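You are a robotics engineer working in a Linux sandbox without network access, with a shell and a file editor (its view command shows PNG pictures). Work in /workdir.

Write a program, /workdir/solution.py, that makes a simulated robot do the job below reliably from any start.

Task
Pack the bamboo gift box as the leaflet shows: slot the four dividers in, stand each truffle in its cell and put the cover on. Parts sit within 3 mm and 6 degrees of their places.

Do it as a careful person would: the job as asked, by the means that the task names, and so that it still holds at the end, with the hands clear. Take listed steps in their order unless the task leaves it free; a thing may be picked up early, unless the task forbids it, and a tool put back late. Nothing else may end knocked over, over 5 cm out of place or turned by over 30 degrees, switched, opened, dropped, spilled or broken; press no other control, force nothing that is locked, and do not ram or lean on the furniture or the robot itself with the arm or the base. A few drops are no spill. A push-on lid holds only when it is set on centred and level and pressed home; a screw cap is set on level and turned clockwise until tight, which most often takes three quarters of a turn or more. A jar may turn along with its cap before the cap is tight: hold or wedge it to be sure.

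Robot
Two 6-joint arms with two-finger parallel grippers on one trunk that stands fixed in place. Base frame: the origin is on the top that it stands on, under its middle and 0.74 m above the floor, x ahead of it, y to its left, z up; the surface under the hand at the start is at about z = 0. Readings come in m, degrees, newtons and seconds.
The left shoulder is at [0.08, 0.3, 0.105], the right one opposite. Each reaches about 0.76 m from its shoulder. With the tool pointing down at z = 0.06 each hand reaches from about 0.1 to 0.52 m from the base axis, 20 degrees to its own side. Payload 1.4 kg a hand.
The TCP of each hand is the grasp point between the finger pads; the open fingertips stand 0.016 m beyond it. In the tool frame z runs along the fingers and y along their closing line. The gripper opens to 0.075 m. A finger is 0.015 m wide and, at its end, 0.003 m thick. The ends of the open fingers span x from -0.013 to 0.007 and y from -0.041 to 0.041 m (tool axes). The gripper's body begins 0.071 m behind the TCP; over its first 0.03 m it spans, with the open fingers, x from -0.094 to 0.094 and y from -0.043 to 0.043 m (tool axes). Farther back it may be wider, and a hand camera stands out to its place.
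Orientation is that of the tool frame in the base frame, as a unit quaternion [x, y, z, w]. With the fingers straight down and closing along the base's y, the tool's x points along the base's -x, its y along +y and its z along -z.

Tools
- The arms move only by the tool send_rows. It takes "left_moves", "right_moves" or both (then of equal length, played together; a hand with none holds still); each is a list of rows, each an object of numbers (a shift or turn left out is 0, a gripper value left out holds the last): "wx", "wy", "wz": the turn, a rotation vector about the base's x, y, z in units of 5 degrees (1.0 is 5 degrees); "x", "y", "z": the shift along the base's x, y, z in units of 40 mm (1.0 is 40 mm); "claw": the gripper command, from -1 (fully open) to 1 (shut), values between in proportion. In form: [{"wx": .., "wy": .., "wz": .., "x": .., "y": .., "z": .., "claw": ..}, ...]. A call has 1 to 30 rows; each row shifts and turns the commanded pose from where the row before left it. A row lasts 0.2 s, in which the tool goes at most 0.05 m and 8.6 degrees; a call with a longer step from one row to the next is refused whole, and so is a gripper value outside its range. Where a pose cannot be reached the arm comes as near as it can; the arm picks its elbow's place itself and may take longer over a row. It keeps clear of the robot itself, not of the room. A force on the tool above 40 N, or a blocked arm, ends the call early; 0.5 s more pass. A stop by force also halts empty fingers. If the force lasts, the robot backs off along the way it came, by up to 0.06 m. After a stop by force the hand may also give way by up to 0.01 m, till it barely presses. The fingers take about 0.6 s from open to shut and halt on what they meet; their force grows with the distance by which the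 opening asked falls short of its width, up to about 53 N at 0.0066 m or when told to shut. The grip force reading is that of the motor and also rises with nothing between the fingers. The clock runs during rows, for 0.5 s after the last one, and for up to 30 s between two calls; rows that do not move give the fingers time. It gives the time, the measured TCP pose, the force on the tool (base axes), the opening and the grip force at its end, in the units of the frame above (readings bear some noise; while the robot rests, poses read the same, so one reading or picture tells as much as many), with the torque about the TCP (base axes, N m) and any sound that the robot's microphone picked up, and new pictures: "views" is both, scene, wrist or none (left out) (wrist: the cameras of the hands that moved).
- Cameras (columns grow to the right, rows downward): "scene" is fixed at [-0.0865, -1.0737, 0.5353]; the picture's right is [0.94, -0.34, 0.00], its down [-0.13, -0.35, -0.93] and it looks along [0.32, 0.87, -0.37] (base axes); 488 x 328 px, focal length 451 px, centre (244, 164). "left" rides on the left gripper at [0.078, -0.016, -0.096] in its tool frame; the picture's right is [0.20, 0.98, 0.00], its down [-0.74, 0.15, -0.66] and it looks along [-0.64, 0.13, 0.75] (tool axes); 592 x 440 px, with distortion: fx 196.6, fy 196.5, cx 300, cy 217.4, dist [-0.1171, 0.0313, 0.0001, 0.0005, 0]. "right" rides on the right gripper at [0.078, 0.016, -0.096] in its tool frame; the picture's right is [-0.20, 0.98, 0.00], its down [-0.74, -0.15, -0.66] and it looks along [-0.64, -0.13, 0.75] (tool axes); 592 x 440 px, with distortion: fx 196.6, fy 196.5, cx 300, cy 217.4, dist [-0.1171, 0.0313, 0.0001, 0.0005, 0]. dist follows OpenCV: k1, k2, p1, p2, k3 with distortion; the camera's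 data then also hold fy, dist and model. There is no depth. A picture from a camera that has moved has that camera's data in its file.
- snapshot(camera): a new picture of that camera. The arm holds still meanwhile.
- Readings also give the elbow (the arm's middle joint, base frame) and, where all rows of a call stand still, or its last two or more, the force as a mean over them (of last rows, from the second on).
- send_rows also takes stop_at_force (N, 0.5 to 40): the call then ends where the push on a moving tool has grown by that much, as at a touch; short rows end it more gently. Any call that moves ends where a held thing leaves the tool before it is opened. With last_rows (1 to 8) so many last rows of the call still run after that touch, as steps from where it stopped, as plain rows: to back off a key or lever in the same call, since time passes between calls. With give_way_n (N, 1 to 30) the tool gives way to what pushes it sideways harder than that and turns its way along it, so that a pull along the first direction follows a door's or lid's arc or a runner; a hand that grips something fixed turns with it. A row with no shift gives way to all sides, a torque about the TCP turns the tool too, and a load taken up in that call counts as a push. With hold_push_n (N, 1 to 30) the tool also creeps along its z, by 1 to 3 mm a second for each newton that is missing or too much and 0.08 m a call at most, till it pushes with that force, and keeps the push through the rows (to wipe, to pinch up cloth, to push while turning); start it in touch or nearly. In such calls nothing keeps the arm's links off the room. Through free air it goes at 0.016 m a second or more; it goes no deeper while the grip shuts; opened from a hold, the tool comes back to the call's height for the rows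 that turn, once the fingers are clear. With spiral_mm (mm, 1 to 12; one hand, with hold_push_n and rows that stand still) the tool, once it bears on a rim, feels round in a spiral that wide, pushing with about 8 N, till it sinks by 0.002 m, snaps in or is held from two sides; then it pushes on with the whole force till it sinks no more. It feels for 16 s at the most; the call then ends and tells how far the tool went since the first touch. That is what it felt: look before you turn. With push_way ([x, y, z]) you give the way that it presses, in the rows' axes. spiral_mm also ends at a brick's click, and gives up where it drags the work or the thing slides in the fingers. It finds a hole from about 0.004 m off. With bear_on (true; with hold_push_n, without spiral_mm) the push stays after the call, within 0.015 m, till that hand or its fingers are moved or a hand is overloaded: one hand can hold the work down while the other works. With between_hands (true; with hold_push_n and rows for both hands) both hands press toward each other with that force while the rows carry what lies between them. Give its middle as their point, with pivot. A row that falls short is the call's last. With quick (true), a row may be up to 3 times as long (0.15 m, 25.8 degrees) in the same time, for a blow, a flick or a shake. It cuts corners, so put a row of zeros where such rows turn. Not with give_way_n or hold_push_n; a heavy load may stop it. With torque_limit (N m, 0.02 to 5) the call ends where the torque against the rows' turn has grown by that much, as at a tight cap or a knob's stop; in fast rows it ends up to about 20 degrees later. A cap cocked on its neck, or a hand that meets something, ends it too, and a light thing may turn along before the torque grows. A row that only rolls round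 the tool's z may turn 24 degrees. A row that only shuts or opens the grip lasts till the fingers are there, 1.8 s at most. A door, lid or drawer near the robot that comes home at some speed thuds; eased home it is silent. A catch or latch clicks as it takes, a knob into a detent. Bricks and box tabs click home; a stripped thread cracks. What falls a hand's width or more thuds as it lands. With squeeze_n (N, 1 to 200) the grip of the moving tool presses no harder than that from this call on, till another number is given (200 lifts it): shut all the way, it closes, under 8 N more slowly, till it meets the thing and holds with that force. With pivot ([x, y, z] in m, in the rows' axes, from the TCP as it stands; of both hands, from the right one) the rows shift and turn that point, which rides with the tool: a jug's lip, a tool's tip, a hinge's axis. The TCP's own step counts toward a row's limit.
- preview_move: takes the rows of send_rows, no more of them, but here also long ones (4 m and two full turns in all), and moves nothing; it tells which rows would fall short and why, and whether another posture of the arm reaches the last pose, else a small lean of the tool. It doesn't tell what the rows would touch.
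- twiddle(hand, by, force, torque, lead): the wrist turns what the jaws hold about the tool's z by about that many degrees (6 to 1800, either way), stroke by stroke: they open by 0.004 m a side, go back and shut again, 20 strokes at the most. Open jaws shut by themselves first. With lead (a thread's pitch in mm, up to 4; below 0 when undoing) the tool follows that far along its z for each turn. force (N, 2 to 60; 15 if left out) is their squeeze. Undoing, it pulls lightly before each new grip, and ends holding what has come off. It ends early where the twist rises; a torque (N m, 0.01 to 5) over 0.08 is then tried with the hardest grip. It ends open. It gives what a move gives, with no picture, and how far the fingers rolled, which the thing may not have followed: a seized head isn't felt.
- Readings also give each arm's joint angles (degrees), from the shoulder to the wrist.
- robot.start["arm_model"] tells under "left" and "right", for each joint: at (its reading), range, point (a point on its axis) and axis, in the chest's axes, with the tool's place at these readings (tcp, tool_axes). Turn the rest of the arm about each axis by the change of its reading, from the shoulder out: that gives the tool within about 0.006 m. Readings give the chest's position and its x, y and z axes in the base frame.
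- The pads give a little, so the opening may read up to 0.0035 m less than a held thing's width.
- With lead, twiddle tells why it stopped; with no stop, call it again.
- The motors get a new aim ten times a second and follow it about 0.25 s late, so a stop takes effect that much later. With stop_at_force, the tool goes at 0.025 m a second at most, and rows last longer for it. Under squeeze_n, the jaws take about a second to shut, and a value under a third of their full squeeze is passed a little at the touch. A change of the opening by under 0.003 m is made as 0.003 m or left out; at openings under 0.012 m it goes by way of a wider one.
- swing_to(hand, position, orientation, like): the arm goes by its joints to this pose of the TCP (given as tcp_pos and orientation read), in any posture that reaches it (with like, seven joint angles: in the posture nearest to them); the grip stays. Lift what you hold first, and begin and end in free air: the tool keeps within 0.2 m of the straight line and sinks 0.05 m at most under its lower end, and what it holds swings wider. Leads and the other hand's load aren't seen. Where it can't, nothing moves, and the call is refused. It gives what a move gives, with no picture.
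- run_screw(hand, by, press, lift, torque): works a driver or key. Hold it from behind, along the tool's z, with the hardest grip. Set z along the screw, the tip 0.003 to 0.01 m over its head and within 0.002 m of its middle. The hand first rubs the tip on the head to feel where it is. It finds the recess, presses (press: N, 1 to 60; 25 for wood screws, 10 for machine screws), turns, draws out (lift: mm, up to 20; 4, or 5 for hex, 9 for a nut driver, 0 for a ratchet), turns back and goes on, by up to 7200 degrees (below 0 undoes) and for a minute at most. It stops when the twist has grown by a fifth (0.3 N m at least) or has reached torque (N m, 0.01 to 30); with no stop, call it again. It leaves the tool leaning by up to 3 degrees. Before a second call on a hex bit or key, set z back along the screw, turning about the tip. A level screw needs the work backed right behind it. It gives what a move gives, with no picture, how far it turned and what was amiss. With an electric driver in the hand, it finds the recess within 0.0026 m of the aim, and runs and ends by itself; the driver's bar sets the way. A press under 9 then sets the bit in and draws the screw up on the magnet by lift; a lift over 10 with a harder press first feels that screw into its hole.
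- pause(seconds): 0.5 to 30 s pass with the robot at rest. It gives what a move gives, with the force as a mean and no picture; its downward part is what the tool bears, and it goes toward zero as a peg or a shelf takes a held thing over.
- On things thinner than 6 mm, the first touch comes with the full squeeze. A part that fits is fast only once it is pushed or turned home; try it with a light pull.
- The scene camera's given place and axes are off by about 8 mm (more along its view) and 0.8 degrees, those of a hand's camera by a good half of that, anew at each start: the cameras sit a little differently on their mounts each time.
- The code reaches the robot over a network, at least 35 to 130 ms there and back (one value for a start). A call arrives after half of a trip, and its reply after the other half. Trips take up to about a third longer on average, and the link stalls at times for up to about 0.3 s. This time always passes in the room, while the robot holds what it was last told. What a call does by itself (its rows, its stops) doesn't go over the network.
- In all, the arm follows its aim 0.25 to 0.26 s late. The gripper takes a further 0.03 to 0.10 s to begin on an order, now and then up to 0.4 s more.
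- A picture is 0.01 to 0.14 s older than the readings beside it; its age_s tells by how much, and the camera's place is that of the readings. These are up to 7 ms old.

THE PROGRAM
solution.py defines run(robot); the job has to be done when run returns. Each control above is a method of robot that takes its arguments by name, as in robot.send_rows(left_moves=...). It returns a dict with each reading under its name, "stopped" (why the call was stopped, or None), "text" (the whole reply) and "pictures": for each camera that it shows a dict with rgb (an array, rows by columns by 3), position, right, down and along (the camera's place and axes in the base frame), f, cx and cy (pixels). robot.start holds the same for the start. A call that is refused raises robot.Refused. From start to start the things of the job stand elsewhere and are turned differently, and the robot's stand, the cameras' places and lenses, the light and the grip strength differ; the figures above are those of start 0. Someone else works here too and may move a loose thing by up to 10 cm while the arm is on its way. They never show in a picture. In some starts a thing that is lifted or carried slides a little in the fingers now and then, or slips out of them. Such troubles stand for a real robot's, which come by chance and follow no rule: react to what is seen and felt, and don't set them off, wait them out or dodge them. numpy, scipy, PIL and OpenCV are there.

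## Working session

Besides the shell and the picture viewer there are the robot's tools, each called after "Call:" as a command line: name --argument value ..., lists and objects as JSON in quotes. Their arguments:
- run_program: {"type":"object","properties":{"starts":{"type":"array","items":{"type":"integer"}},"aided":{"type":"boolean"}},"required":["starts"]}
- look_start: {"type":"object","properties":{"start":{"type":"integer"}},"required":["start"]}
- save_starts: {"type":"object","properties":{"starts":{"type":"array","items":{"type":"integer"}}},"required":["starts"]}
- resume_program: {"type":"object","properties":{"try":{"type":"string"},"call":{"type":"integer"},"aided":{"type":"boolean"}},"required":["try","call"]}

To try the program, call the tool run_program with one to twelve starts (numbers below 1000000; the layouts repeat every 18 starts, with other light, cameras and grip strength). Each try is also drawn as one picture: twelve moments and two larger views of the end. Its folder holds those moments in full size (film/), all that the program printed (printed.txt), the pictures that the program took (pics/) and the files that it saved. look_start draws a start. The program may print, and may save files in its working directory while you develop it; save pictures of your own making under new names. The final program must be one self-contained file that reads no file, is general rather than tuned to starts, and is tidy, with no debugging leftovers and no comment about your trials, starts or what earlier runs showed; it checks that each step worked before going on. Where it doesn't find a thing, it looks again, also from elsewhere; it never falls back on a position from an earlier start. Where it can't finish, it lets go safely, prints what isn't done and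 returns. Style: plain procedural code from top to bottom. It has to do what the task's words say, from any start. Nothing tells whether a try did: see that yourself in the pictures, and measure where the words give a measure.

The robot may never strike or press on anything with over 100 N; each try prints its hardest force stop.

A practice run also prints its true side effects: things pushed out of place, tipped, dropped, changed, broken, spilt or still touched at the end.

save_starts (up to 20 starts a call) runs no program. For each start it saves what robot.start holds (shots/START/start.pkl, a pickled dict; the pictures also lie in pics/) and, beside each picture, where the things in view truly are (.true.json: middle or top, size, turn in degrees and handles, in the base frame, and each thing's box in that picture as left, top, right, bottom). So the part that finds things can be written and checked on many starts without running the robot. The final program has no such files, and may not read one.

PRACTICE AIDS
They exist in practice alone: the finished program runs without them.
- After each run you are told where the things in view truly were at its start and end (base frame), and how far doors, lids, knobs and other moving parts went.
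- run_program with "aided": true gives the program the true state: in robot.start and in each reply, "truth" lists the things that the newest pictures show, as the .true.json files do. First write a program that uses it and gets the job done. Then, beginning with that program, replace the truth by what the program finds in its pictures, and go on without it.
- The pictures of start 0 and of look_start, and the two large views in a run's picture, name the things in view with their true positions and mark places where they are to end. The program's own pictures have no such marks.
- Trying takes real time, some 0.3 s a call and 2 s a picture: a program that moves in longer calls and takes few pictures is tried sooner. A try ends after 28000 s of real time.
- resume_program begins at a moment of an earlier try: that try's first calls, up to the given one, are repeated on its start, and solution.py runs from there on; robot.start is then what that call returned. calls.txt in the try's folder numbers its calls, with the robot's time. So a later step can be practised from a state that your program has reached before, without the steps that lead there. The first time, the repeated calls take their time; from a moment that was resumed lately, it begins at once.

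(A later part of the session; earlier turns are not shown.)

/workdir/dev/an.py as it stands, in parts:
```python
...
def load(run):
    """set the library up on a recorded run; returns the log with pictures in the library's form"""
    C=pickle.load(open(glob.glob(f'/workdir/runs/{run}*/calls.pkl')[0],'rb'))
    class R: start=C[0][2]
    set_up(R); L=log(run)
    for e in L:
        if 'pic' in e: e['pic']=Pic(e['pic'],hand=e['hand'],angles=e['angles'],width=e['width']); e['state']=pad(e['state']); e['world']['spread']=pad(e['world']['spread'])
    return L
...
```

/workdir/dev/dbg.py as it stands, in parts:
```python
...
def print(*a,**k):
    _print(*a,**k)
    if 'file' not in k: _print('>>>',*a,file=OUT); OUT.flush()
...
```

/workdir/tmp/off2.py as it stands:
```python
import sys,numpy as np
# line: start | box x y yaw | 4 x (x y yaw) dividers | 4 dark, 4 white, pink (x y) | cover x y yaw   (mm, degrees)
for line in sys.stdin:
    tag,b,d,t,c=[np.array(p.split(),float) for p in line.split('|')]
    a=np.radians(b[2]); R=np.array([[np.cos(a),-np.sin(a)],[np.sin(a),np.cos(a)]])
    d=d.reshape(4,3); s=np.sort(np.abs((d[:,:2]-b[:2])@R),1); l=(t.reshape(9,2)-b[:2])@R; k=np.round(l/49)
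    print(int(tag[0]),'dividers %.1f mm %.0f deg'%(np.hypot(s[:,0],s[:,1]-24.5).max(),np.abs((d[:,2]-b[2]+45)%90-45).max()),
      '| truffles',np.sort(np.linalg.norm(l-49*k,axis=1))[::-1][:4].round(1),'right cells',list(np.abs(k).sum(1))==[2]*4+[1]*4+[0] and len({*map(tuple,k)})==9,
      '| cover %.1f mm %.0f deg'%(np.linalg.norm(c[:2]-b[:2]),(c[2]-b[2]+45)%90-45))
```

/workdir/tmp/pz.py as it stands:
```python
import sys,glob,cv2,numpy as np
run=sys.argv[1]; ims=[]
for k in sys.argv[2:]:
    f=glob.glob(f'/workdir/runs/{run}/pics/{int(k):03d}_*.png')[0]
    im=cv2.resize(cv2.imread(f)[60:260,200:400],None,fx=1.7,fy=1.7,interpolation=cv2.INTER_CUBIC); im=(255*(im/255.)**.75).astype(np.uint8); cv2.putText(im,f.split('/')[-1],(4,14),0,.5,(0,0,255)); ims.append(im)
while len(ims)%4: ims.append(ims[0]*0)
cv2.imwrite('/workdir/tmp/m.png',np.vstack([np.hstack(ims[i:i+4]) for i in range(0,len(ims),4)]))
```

View /workdir/tmp/m.png

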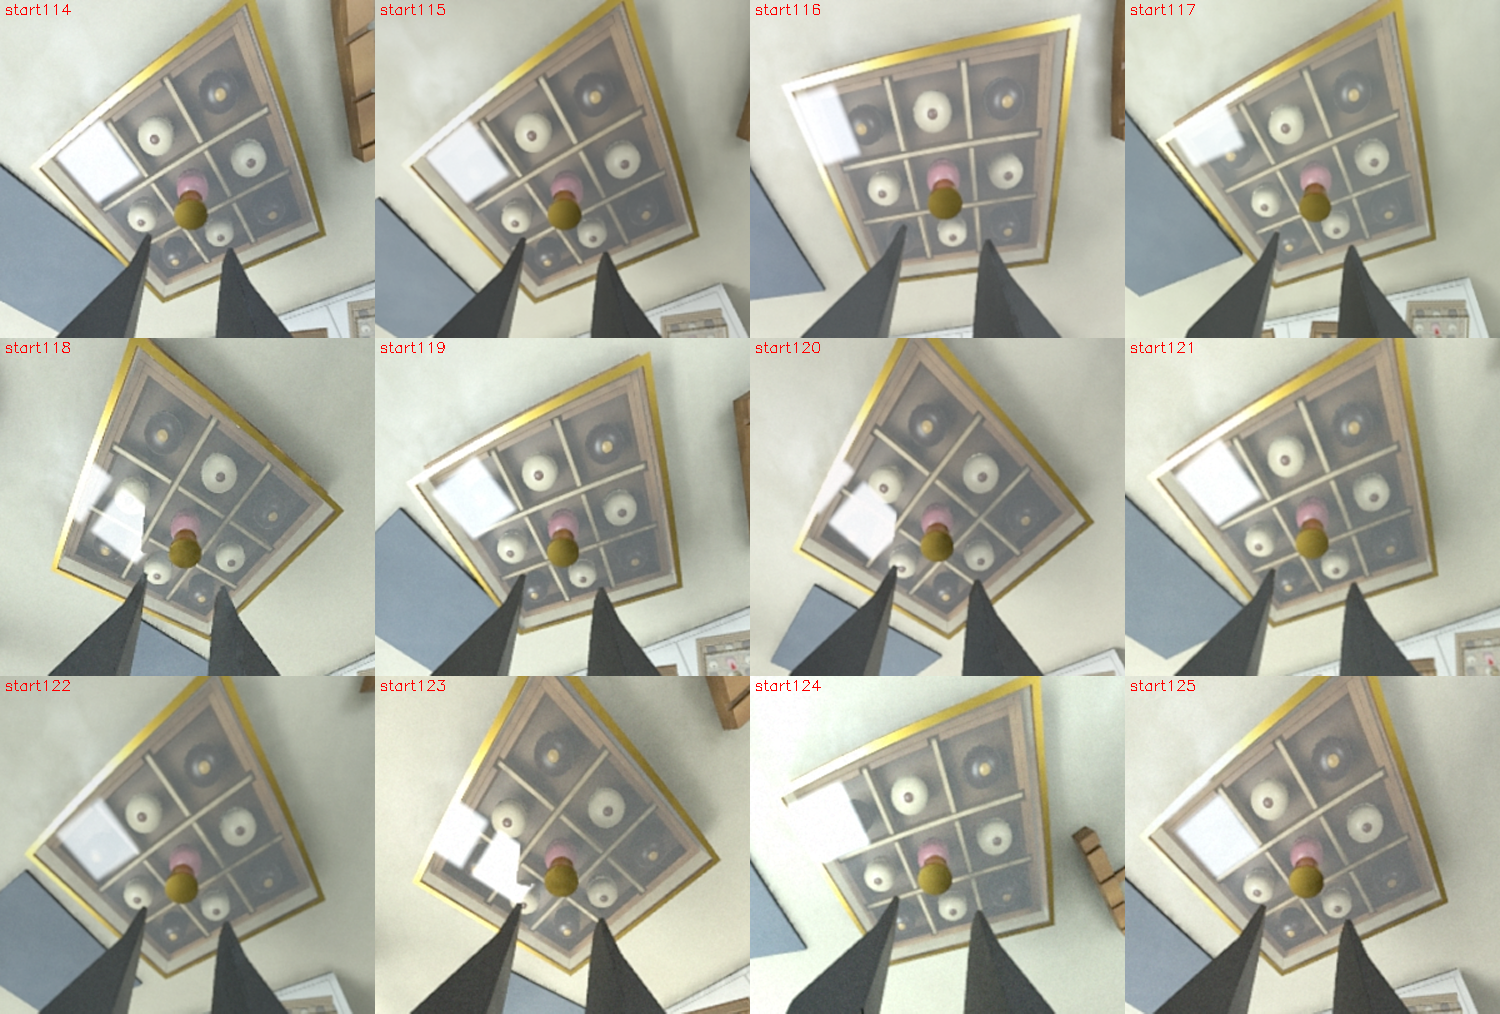

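Call:
run_program --starts '[900000,720001,540002,360003,180004,90005]'

```text
start 900000: the program ran to its end; ended at 963 s after 824 calls; force stops 0; side effects: none; picture: runs/050_start900000/film.png
truly, at the start (base frame, m): bamboo gift box middle [0.339, 0.043, 0.013], turned -87.0 degrees; notched divider middle [0.166, 0.251, 0.021], turned -73.0 degrees; notched divider middle [0.2, 0.262, 0.021], turned -73.0 degrees; notched divider middle [0.234, 0.273, 0.021], turned -73.0 degrees; notched divider middle [0.269, 0.283, 0.021], turned -73.0 degrees; dark chocolate truffle middle [0.204, -0.243, 0.017], turned -31.0 degrees; dark chocolate truffle middle [0.464, -0.185, 0.014], turned 113.0 degrees; dark chocolate truffle middle [0.234, -0.354, 0.014], turned -91.0 degrees; dark chocolate truffle middle [0.335, -0.145, 0.02], turned 39.0 degrees; white chocolate truffle middle [0.479, 0.048, 0.014], turned 141.0 degrees; white chocolate truffle middle [0.128, 0.104, 0.014], turned 115.0 degrees; white chocolate truffle middle [0.465, -0.251, 0.014], turned -39.0 degrees; white chocolate truffle middle [0.491, -0.315, 0.014], turned 110.0 degrees; pink chocolate truffle middle [0.075, -0.068, 0.014], turned -19.0 degrees; clear box cover middle [0.594, 0.335, 0.03], turned 100.0 degrees; slate board middle [0.315, -0.168, 0.003], turned -95.0 degrees
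truly, at the end (base frame, m): bamboo gift box middle [0.34, 0.043, 0.013], turned -87.0 degrees; notched divider middle [0.341, 0.019, 0.017], turned 3.0 degrees; notched divider middle [0.339, 0.068, 0.017], turned 3.0 degrees; notched divider middle [0.315, 0.042, 0.017], turned -87.0 degrees; notched divider middle [0.365, 0.045, 0.017], turned -87.0 degrees; dark chocolate truffle middle [0.39, -0.002, 0.022], turned 179.0 degrees; dark chocolate truffle middle [0.289, 0.089, 0.022], turned -168.0 degrees; dark chocolate truffle middle [0.294, -0.009, 0.022], turned -71.0 degrees; dark chocolate truffle middle [0.386, 0.096, 0.022], turned 103.0 degrees; white chocolate truffle middle [0.388, 0.048, 0.022], turned -139.0 degrees; white chocolate truffle middle [0.339, 0.092, 0.022], turned -166.0 degrees; white chocolate truffle middle [0.291, 0.041, 0.022], turned -99.0 degrees; white chocolate truffle middle [0.342, -0.005, 0.022], turned -69.0 degrees; pink chocolate truffle middle [0.339, 0.044, 0.022], turned -152.0 degrees; clear box cover middle [0.341, 0.043, 0.038], turned 93.0 degrees; divider stand middle [0.223, 0.269, 0.01], turned -73.0 degrees
The box is packed.

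start 720001: the program ran to its end; ended at 968 s after 835 calls; force stops 0; side effects: none; picture: runs/050_start720001/film.png
truly, at the start (base frame, m): bamboo gift box middle [0.219, -0.056, 0.013], turned -92.0 degrees; notched divider middle [0.155, 0.186, 0.021], turned -95.0 degrees; notched divider middle [0.191, 0.183, 0.021], turned -95.0 degrees; notched divider middle [0.227, 0.179, 0.021], turned -95.0 degrees; notched divider middle [0.262, 0.176, 0.021], turned -95.0 degrees; dark chocolate truffle middle [0.171, -0.232, 0.014], turned -12.0 degrees; dark chocolate truffle middle [0.376, -0.084, 0.014], turned 92.0 degrees; dark chocolate truffle middle [0.462, -0.107, 0.014], turned 56.0 degrees; white chocolate truffle middle [0.399, 0.003, 0.014], turned -58.0 degrees; white chocolate truffle middle [0.397, -0.223, 0.02], turned -114.0 degrees; white chocolate truffle middle [0.432, -0.416, 0.014], turned -113.0 degrees; white chocolate truffle middle [0.491, -0.244, 0.014], turned 83.0 degrees; pink chocolate truffle middle [0.362, -0.301, 0.02], turned -130.0 degrees; clear box cover middle [0.496, 0.253, 0.03], turned 103.0 degrees; slate board middle [0.333, -0.27, 0.003], turned -90.0 degrees; divider stand middle [0.209, 0.181, 0.01], turned -95.0 degrees
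truly, at the end (base frame, m): bamboo gift box middle [0.219, -0.055, 0.013], turned -92.0 degrees; notched divider middle [0.218, -0.079, 0.017], turned -2.0 degrees; notched divider middle [0.22, -0.03, 0.017], turned -2.0 degrees; notched divider middle [0.194, -0.053, 0.017], turned -92.0 degrees; notched divider middle [0.243, -0.055, 0.017], turned -92.0 degrees; dark chocolate truffle middle [0.169, -0.102, 0.022], turned -60.0 degrees; dark chocolate truffle middle [0.266, -0.106, 0.022], turned -15.0 degrees; dark chocolate truffle middle [0.27, -0.007, 0.022], turned 151.0 degrees; dark chocolate truffle middle [0.173, -0.004, 0.022], turned -138.0 degrees; white chocolate truffle middle [0.221, -0.006, 0.022], turned 90.0 degrees; white chocolate truffle middle [0.269, -0.056, 0.022], turned -41.0 degrees; white chocolate truffle middle [0.217, -0.104, 0.022], turned -15.0 degrees; white chocolate truffle middle [0.17, -0.052, 0.022], turned -104.0 degrees; pink chocolate truffle middle [0.219, -0.055, 0.022], turned -42.0 degrees; clear box cover middle [0.219, -0.056, 0.038], turned 88.0 degrees; slate board middle [0.333, -0.27, 0.003], turned -90.0 degrees
Trying again, as the divider doesn't go down into its slots
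The box is packed.

start 540002: the program ran to its end; ended at 818 s after 755 calls; force stops 0; side effects: none; picture: runs/050_start540002/film.png
truly, at the start (base frame, m): bamboo gift box middle [0.253, 0.01, 0.013], turned -162.0 degrees; notched divider middle [0.239, 0.218, 0.021], turned -89.0 degrees; notched divider middle [0.275, 0.219, 0.021], turned -89.0 degrees; notched divider middle [0.311, 0.22, 0.021], turned -89.0 degrees; notched divider middle [0.347, 0.221, 0.021], turned -89.0 degrees; dark chocolate truffle middle [0.142, -0.233, 0.014], turned -42.0 degrees; dark chocolate truffle middle [0.334, -0.264, 0.02], turned 66.0 degrees; dark chocolate truffle middle [0.262, -0.326, 0.017], turned 124.0 degrees; dark chocolate truffle middle [0.142, -0.293, 0.014], turned 25.0 degrees; white chocolate truffle middle [0.415, -0.195, 0.02], turned 169.0 degrees; white chocolate truffle middle [0.488, -0.22, 0.014], turned 118.0 degrees; white chocolate truffle middle [0.203, -0.269, 0.014], turned 88.0 degrees; white chocolate truffle middle [0.445, 0.07, 0.014], turned 163.0 degrees; pink chocolate truffle middle [0.44, 0.021, 0.014], turned 107.0 degrees; clear box cover middle [0.567, 0.283, 0.03], turned 81.0 degrees; slate board middle [0.333, -0.22, 0.003], turned -90.0 degrees
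truly, at the end (base frame, m): bamboo gift box middle [0.253, 0.01, 0.013], turned -162.0 degrees; notched divider middle [0.26, -0.014, 0.017], turned 18.0 degrees; notched divider middle [0.245, 0.033, 0.017], turned 18.0 degrees; notched divider middle [0.276, 0.017, 0.017], turned -71.0 degrees; notched divider middle [0.23, 0.002, 0.017], turned -71.0 degrees; dark chocolate truffle middle [0.283, 0.071, 0.022], turned -24.0 degrees; dark chocolate truffle middle [0.315, -0.022, 0.022], turned 90.0 degrees; dark chocolate truffle middle [0.221, -0.052, 0.022], turned -173.0 degrees; dark chocolate truffle middle [0.193, 0.041, 0.022], turned 73.0 degrees; white chocolate truffle middle [0.239, 0.056, 0.022], turned 173.0 degrees; white chocolate truffle middle [0.268, -0.037, 0.022], turned -133.0 degrees; white chocolate truffle middle [0.206, -0.006, 0.022], turned 106.0 degrees; white chocolate truffle middle [0.301, 0.024, 0.022], turned 33.0 degrees; pink chocolate truffle middle [0.254, 0.01, 0.022], turned -39.0 degrees; clear box cover middle [0.254, 0.009, 0.038], turned 18.0 degrees; divider stand middle [0.298, 0.219, 0.01], turned -88.0 degrees
The box is packed.

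start 360003: the program ran to its end; ended at 1053 s after 929 calls; force stops 0; side effects: none; picture: runs/050_start360003/film.png
truly, at the start (base frame, m): bamboo gift box middle [0.354, -0.019, 0.013], turned -89.0 degrees; notched divider middle [0.231, 0.199, 0.021], turned -98.0 degrees; notched divider middle [0.267, 0.194, 0.021], turned -98.0 degrees; notched divider middle [0.302, 0.189, 0.021], turned -98.0 degrees; notched divider middle [0.338, 0.184, 0.021], turned -98.0 degrees; dark chocolate truffle middle [0.47, -0.234, 0.014], turned 48.0 degrees; dark chocolate truffle middle [0.189, 0.033, 0.014], turned 21.0 degrees; dark chocolate truffle middle [0.328, -0.381, 0.013], turned -160.0 degrees; dark chocolate truffle middle [0.282, -0.313, 0.02], turned 46.0 degrees; white chocolate truffle middle [0.125, 0.029, 0.014], turned -109.0 degrees; white chocolate truffle middle [0.16, -0.295, 0.014], turned 8.0 degrees; white chocolate truffle middle [0.409, -0.409, 0.014], turned 22.0 degrees; white chocolate truffle middle [0.199, -0.142, 0.014], turned 12.0 degrees; pink chocolate truffle middle [0.281, -0.257, 0.02], turned -131.0 degrees; clear box cover middle [0.569, 0.282, 0.03], turned -57.0 degrees; slate board middle [0.333, -0.27, 0.003], turned -90.0 degrees
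truly, at the end (base frame, m): bamboo gift box middle [0.354, -0.019, 0.013], turned -89.0 degrees; notched divider middle [0.355, -0.044, 0.017], turned 1.0 degrees; notched divider middle [0.354, 0.005, 0.017], turned 2.0 degrees; notched divider middle [0.379, -0.019, 0.017], turned -89.0 degrees; notched divider middle [0.33, -0.02, 0.017], turned -88.0 degrees; dark chocolate truffle middle [0.404, -0.067, 0.022], turned -52.0 degrees; dark chocolate truffle middle [0.402, 0.032, 0.022], turned 82.0 degrees; dark chocolate truffle middle [0.306, -0.07, 0.022], turned -14.0 degrees; dark chocolate truffle middle [0.304, 0.028, 0.022], turned 46.0 degrees; white chocolate truffle middle [0.403, -0.017, 0.022], turned 179.0 degrees; white chocolate truffle middle [0.357, -0.068, 0.022], turned 42.0 degrees; white chocolate truffle middle [0.306, -0.02, 0.022], turned 129.0 degrees; white chocolate truffle middle [0.354, 0.028, 0.022], turned 59.0 degrees; pink chocolate truffle middle [0.355, -0.02, 0.022], turned -55.0 degrees; clear box cover middle [0.354, -0.02, 0.038], turned -89.0 degrees; slate board middle [0.333, -0.27, 0.003], turned -90.0 degrees
Starting a step afresh, as the truffle isn't between the fingers
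The box is packed.

start 180004: the program ran to its end; ended at 954 s after 786 calls; force stops 0; side effects: none; picture: runs/050_start180004/film.png
truly, at the start (base frame, m): bamboo gift box middle [0.323, 0.081, 0.013], turned -89.0 degrees; notched divider middle [0.225, 0.321, 0.021], turned -94.0 degrees; notched divider middle [0.261, 0.319, 0.021], turned -94.0 degrees; notched divider middle [0.297, 0.316, 0.021], turned -94.0 degrees; notched divider middle [0.333, 0.314, 0.021], turned -94.0 degrees; dark chocolate truffle middle [0.461, 0.044, 0.014], turned 67.0 degrees; dark chocolate truffle middle [0.404, -0.067, 0.014], turned -96.0 degrees; dark chocolate truffle middle [0.447, 0.149, 0.014], turned 149.0 degrees; dark chocolate truffle middle [0.159, 0.016, 0.014], turned 40.0 degrees; white chocolate truffle middle [0.213, -0.176, 0.02], turned -133.0 degrees; white chocolate truffle middle [0.309, -0.29, 0.02], turned -139.0 degrees; white chocolate truffle middle [0.343, -0.045, 0.014], turned -93.0 degrees; white chocolate truffle middle [0.217, -0.237, 0.02], turned 77.0 degrees; pink chocolate truffle middle [0.47, -0.021, 0.014], turned -24.0 degrees; clear box cover middle [0.533, 0.431, 0.03], turned 179.0 degrees; divider stand middle [0.279, 0.318, 0.01], turned -94.0 degrees
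truly, at the end (base frame, m): bamboo gift box middle [0.322, 0.081, 0.013], turned -89.0 degrees; notched divider middle [0.322, 0.106, 0.017], turned -179.0 degrees; notched divider middle [0.323, 0.057, 0.017], turned -179.0 degrees; notched divider middle [0.347, 0.082, 0.017], turned 91.0 degrees; notched divider middle [0.298, 0.082, 0.017], turned 91.0 degrees; dark chocolate truffle middle [0.273, 0.13, 0.022], turned -7.0 degrees; dark chocolate truffle middle [0.275, 0.033, 0.022], turned -65.0 degrees; dark chocolate truffle middle [0.372, 0.132, 0.022], turned 166.0 degrees; dark chocolate truffle middle [0.373, 0.034, 0.022], turned 116.0 degrees; white chocolate truffle middle [0.372, 0.08, 0.022], turned -73.0 degrees; white chocolate truffle middle [0.323, 0.032, 0.022], turned -136.0 degrees; white chocolate truffle middle [0.321, 0.131, 0.022], turned -106.0 degrees; white chocolate truffle middle [0.274, 0.079, 0.022], turned -43.0 degrees; pink chocolate truffle middle [0.323, 0.082, 0.022], turned -20.0 degrees; clear box cover middle [0.323, 0.082, 0.038], turned 1.0 degrees; divider stand middle [0.281, 0.318, 0.01], turned -94.0 degrees
The box is packed.

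start 90005: the program ran to its end; ended at 922 s after 805 calls; force stops 0; side effects: none; picture: runs/050_start90005/film.png
truly, at the start (base frame, m): 
truly, at the end (base frame, m): bamboo gift box middle [0.225, 0.07, 0.013], turned -74.0 degrees; notched divider middle [0.231, 0.046, 0.017], turned -164.0 degrees; notched divider middle [0.218, 0.094, 0.017], turned -164.0 degrees; notched divider middle [0.248, 0.077, 0.017], turned 106.0 degrees; notched divider middle [0.201, 0.064, 0.017], turned 105.0 degrees; dark chocolate truffle middle [0.166, 0.103, 0.022], turned -119.0 degrees; dark chocolate truffle middle [0.191, 0.009, 0.022], turned 90.0 degrees; dark chocolate truffle middle [0.286, 0.035, 0.022], turned 136.0 degrees; dark chocolate truffle middle [0.258, 0.13, 0.022], turned 158.0 degrees; white chocolate truffle middle [0.212, 0.116, 0.022], turned 100.0 degrees; white chocolate truffle middle [0.272, 0.083, 0.022], turned 122.0 degrees; white chocolate truffle middle [0.237, 0.022, 0.022], turned -58.0 degrees; white chocolate truffle middle [0.178, 0.057, 0.022], turned 4.0 degrees; pink chocolate truffle middle [0.224, 0.072, 0.022], turned -30.0 degrees; clear box cover middle [0.225, 0.07, 0.038], turned -75.0 degrees; divider stand middle [0.312, 0.299, 0.01], turned -91.0 degrees
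The box is packed.
```

```bash
cd /workdir; python tmp/off2.py <<'EOF'
900000|340 43 -87|341 19 3 339 68 3 315 42 -87 365 45 -87|390 -2 289 89 294 -9 386 96 388 48 339 92 291 41 342 -5 339 44|341 43 93
720001|219 -55 -92|218 -79 -2 220 -30 -2 194 -53 -92 243 -55 -92|169 -102 266 -106 270 -7 173 -4 221 -6 269 -56 217 -104 170 -52 219 -55|219 -56 88
540002|253 10 -162|260 -14 18 245 33 18 276 17 -71 230 2 -71|283 71 315 -22 221 -52 193 41 239 56 268 -37 206 -6 301 24 254 10|254 9 18
360003|354 -19 -89|355 -44 1 354 5 2 379 -19 -89 330 -20 -88|404 -67 402 32 306 -70 304 28 403 -17 357 -68 306 -20 354 28 355 -20|354 -20 -89
180004|322 81 -89|322 106 -179 323 57 -179 347 82 91 298 82 91|273 130 275 33 372 132 373 34 372 80 323 32 321 131 274 79 323 82|323 82 1
90005|225 70 -74|231 46 -164 218 94 -164 248 77 106 201 64 105|166 103 191 9 286 35 258 130 212 116 272 83 237 22 178 57 224 72|225 70 -75
EOF
cat > tmp/seq.py <<'EOF'
import glob,json,sys,numpy as np
for run in sys.argv[1:]:
    run='runs/'+run
    fs=sorted(glob.glob(run+'/pics/*.json'),key=lambda f:int(f.split('/')[-1].split('_')[0]))
    fs=[f for f in fs if not f.split('/')[-1].startswith('000')]
    P=[np.array(json.load(open(f))['position']) for f in fs]; out=[]
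    for i,f in enumerate(fs[:-1]):
        n=int(f.split('/')[-1].split('_')[0])
        if n>240 and P[i+1][2]>P[i][2]+0.03: out.append(f"{n}{f.split('_')[-1][0]}>{int(fs[i+1].split('/')[-1].split('_')[0])} "+','.join(map(str,(P[i]*100).round().astype(int))))
    print(run,'; '.join(out))
EOF
python tmp/seq.py 050_start360003 049_start120 048_start117
```

```text
900000 dividers 0.9 mm 0 deg | truffles [2.6 2.  1.6 1.5] right cells True | cover 1.0 mm 0 deg
720001 dividers 1.3 mm 0 deg | truffles [1.3 1.3 1.3 0.8] right cells True | cover 1.0 mm 0 deg
540002 dividers 0.9 mm 1 deg | truffles [1.8 1.8 1.6 1.3] right cells True | cover 1.4 mm 0 deg
360003 dividers 0.8 mm 1 deg | truffles [2.2 2.1 1.4 1.2] right cells True | cover 1.0 mm 0 deg
180004 dividers 1.5 mm 0 deg | truffles [2.2 2.2 2.1 1.6] right cells True | cover 1.4 mm 0 deg
90005 dividers 0.9 mm 1 deg | truffles [2.2 1.8 1.7 1.5] right cells True | cover 0.0 mm -1 deg
runs/050_start360003 266l>275 32,6,14; 301r>314 42,-36,11; 326r>331 29,-12,12; 360r>366 12,-15,8; 381r>389 14,-12,13; 397r>402 24,-5,13; 416r>423 21,-29,13; 430r>437 23,5,13; 457r>466 11,-24,13; 475r>480 28,-5,13; 496r>519 29,-5,14; 530r>535 29,-5,13; 550r>557 21,-25,13; 563r>568 34,-10,13; 588r>594 47,-32,12; 600r>605 39,-15,13; 624r>639 33,-12,12; 687r>695 33,-12,12; 731r>736 32,-5,12; 751r>773 33,-12,13; 788r>793 31,-5,13; 812r>820 12,-20,12; 832r>838 34,-7,12; 854r>860 9,-6,12; 871r>876 32,0,12; 892l>902 14,11,11; 908l>913 31,2,12; 913l>916 32,8,18; 953l>957 46,29,13; 979l>984 27,5,14
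runs/049_start120 248l>257 17,13,13; 275r>282 27,-33,12; 293r>299 26,-6,13; 316l>347 20,8,12; 355l>361 21,9,12; 377l>385 20,8,12; 392l>397 21,8,12; 415r>426 23,-29,12; 450r>457 21,-7,13; 473l>490 15,7,13; 499l>504 16,7,12; 534r>543 -5,14,9; 556l>565 0,16,12; 576l>581 20,13,12; 598r>606 12,-21,12; 613r>620 22,3,13; 638r>652 23,2,14; 659r>665 23,3,13; 683r>695 25,-4,12; 707r>714 21,3,12; 729l>747 22,7,14; 755l>761 25,9,13; 783r>794 22,2,13; 804r>810 23,3,13; 826r>834 47,-5,12; 847r>853 20,-2,13; 871l>877 11,-2,12; 887l>892 25,14,12; 914r>920 46,0,12; 935r>941 11,11,13; 966l>972 37,10,12; 985l>990 19,18,12; 1004l>1013 31,17,12; 1020l>1025 24,19,12; 1039l>1050 24,19,12; 1056l>1061 24,19,12; 1101l>1105 48,40,13; 1129l>1135 15,13,14
runs/048_start117 258l>268 31,20,14; 288r>294 27,-28,11; 302r>308 30,-3,12; 325l>333 24,13,12; 345l>350 22,6,12; 370r>383 7,-21,11; 394r>401 35,-2,12; 416l>434 29,14,12; 442l>447 26,6,12; 464r>474 39,-19,10; 497r>503 30,1,10; 524l>539 15,-15,12; 547l>552 28,11,13; 575l>582 24,1,12; 593l>598 31,6,12; 621r>633 18,-12,7; 681r>689 29,4,8; 705l>729 29,25,13; 735l>740 22,15,13; 775l>783 40,2,8; 792l>797 29,11,8; 813l>825 32,12,14; 833l>838 33,11,14; 864l>874 40,9,10; 895l>900 29,16,10; 921l>946 33,17,14; 969l>974 32,16,13; 995l>1001 52,9,12; 1012l>1018 27,16,13; 1054l>1058 41,46,13; 1083l>1088 25,16,14
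```

```bash
cd /workdir; python tmp/pz.py 050_start360003 360 366 381 480 535 605 695 736; cp tmp/m.png tmp/m1.png; python tmp/pz.py 049_start120 299 457 620 714; cp tmp/m.png tmp/m2.png;  python tmp/pz.py 048_start117 308 401 689 900; python -c "
import cv2,numpy as np
cv2.imwrite('tmp/m.png',np.vstack([cv2.imread('tmp/%s.png'%n) for n in ('m1','m2','m')]))"; cmp solution.py runs/050_start90005/solution.py && echo same; grep -nE 'open\(|pickle|truth|import |start [0-9]|print\(' solution.py
```

```text
same
1:import cv2
2:import numpy as np
3:from scipy.ndimage import gaussian_filter1d, map_coordinates, maximum_filter1d
4:from scipy.optimize import least_squares
5:from scipy.spatial.transform import Rotation
1196:            print("Trying again, as", trouble)
1825:            print("Starting a step afresh, as", trouble)
1835:        print("Giving up, as", trouble)
1841:        print("The hands aren't drawn back, as", trouble)
1843:        print("The box is packed.")
1845:        print("Not done: %d of the dividers, %d of the truffles and the cover."
```

View /workdir/tmp/m.png

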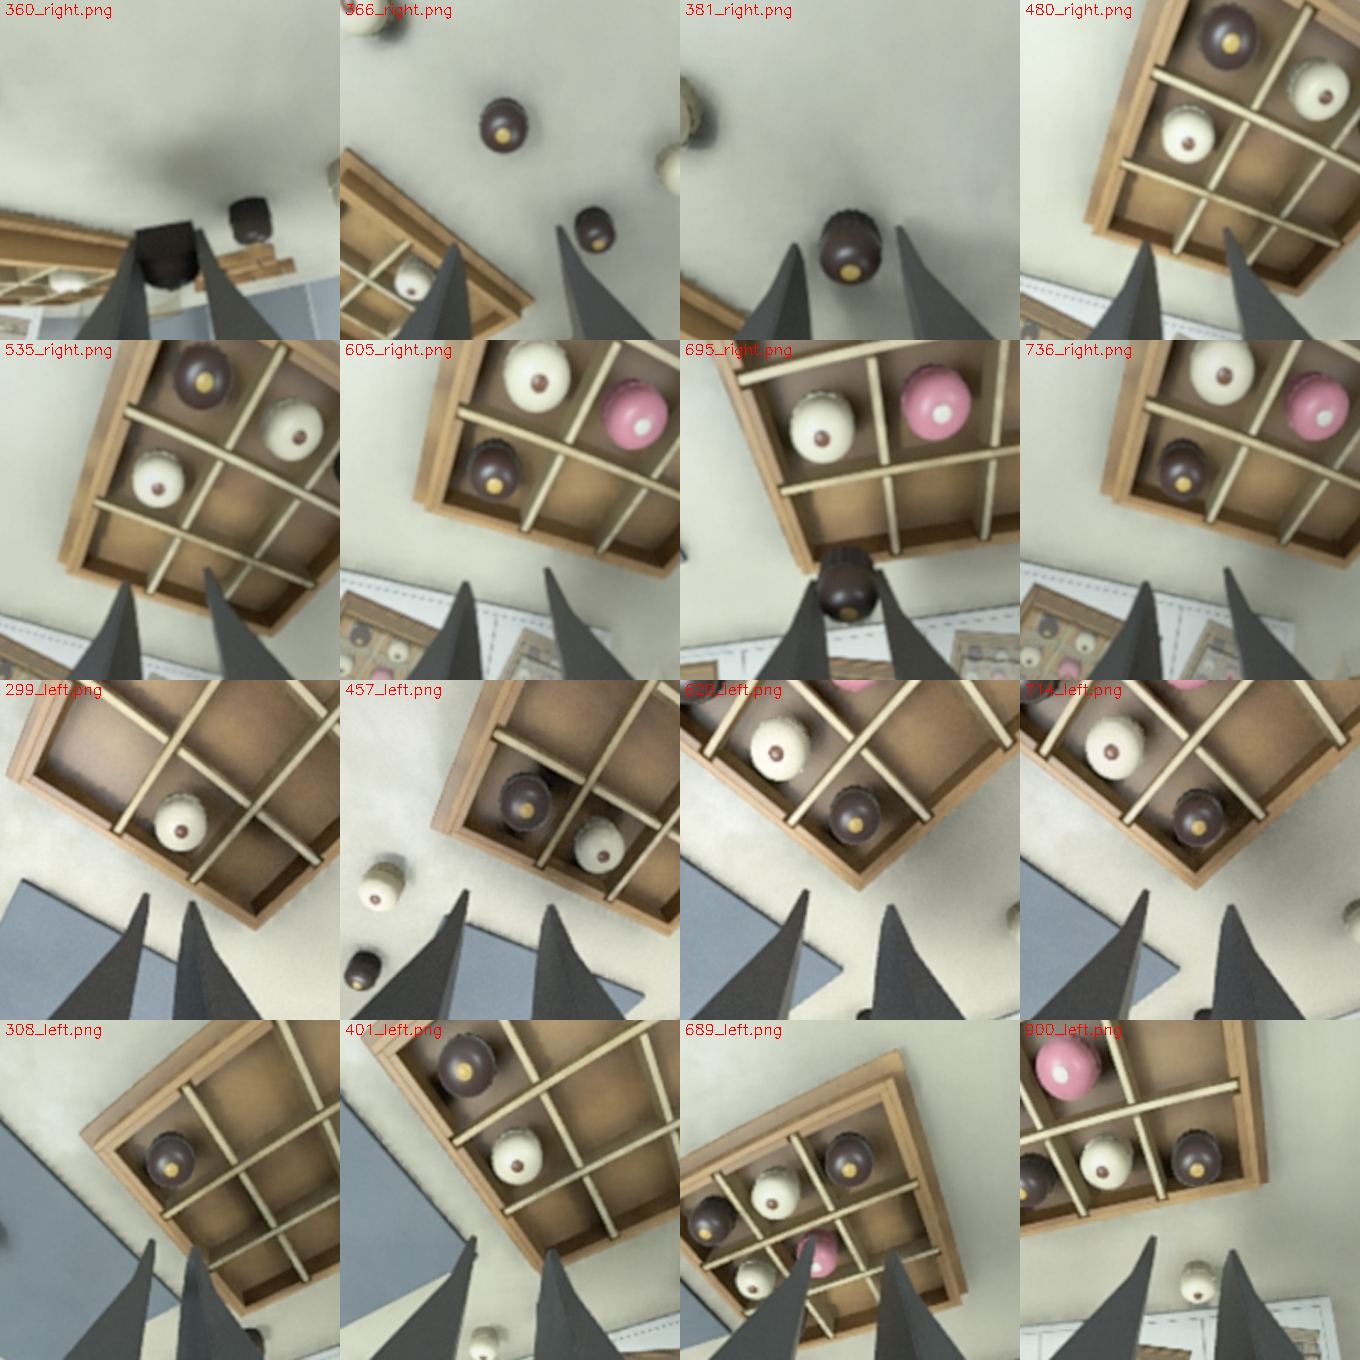

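```bash
cd /workdir; L=$(ls runs/050_start360003/pics | grep png | cut -d_ -f1 | awk '$1>=624 && $1<=680' | tr '\n' ' '); echo $L; python tmp/pz.py 050_start360003 $(echo $L | cut -d' ' -f1-16)
```

```text
624 639 641 644 646 648 650 653 655 657 659 661 663 665 667 669 672 678 680
```

View /workdir/tmp/m.png

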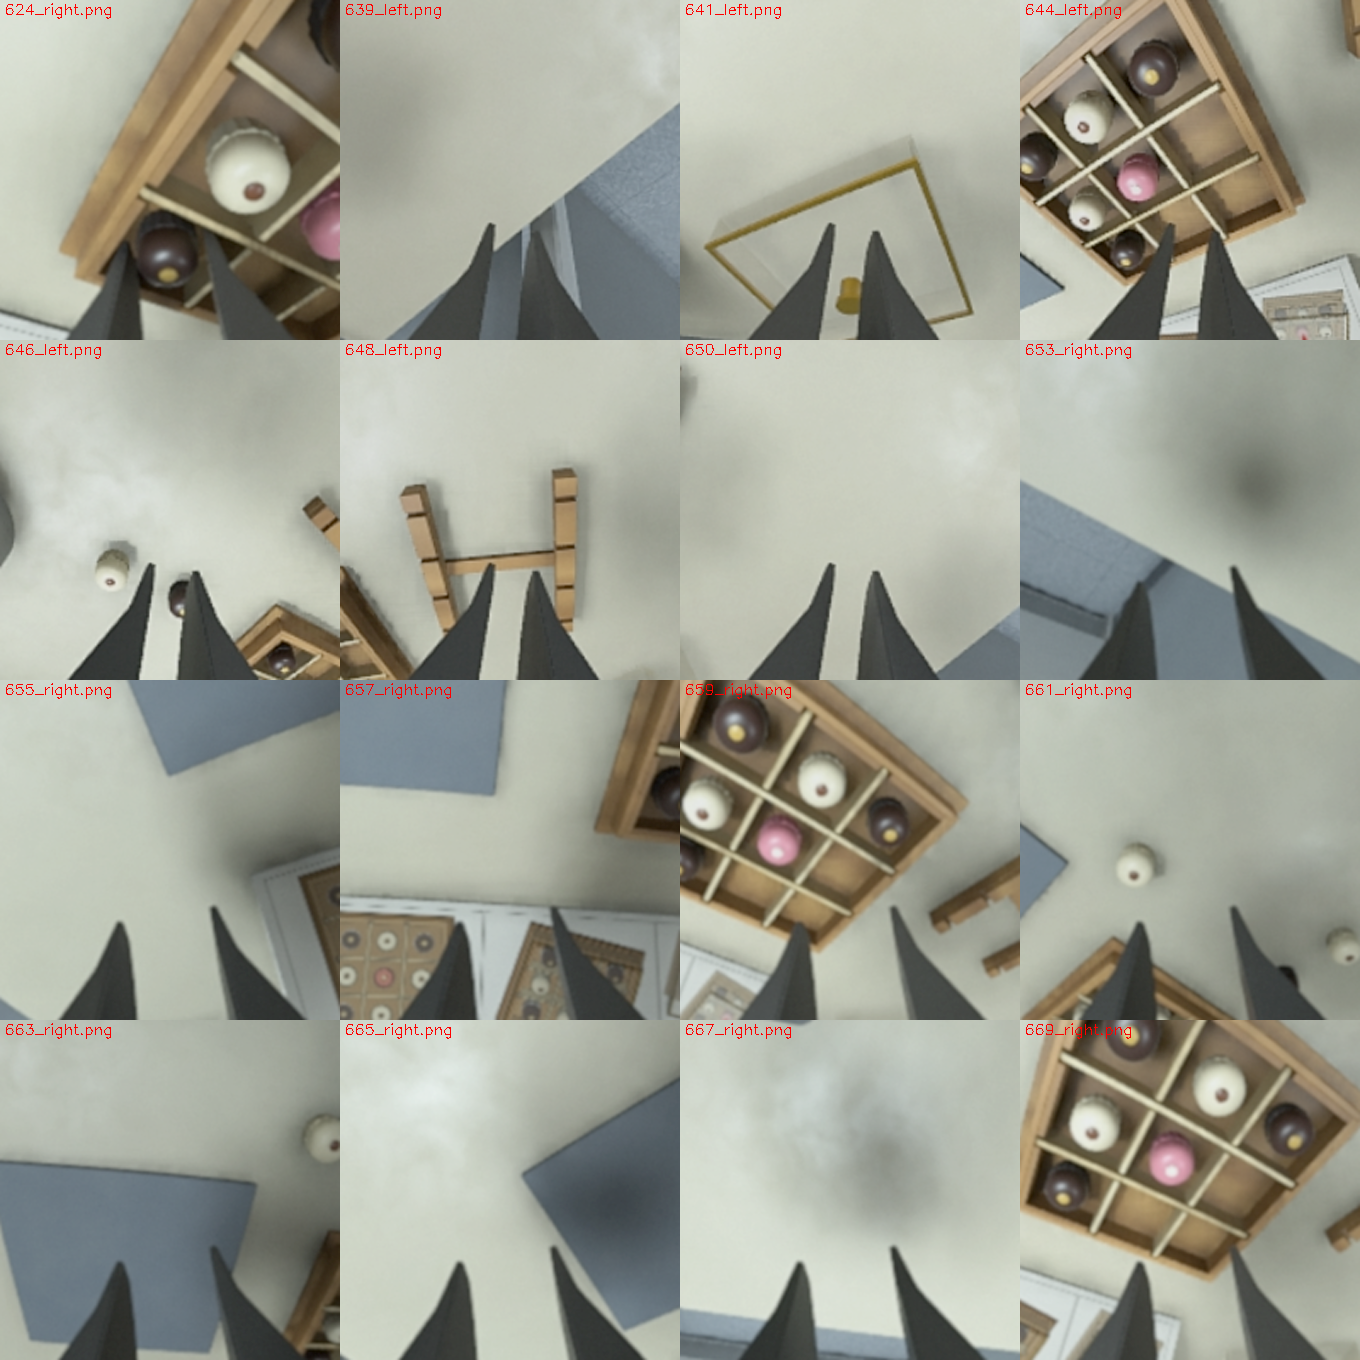

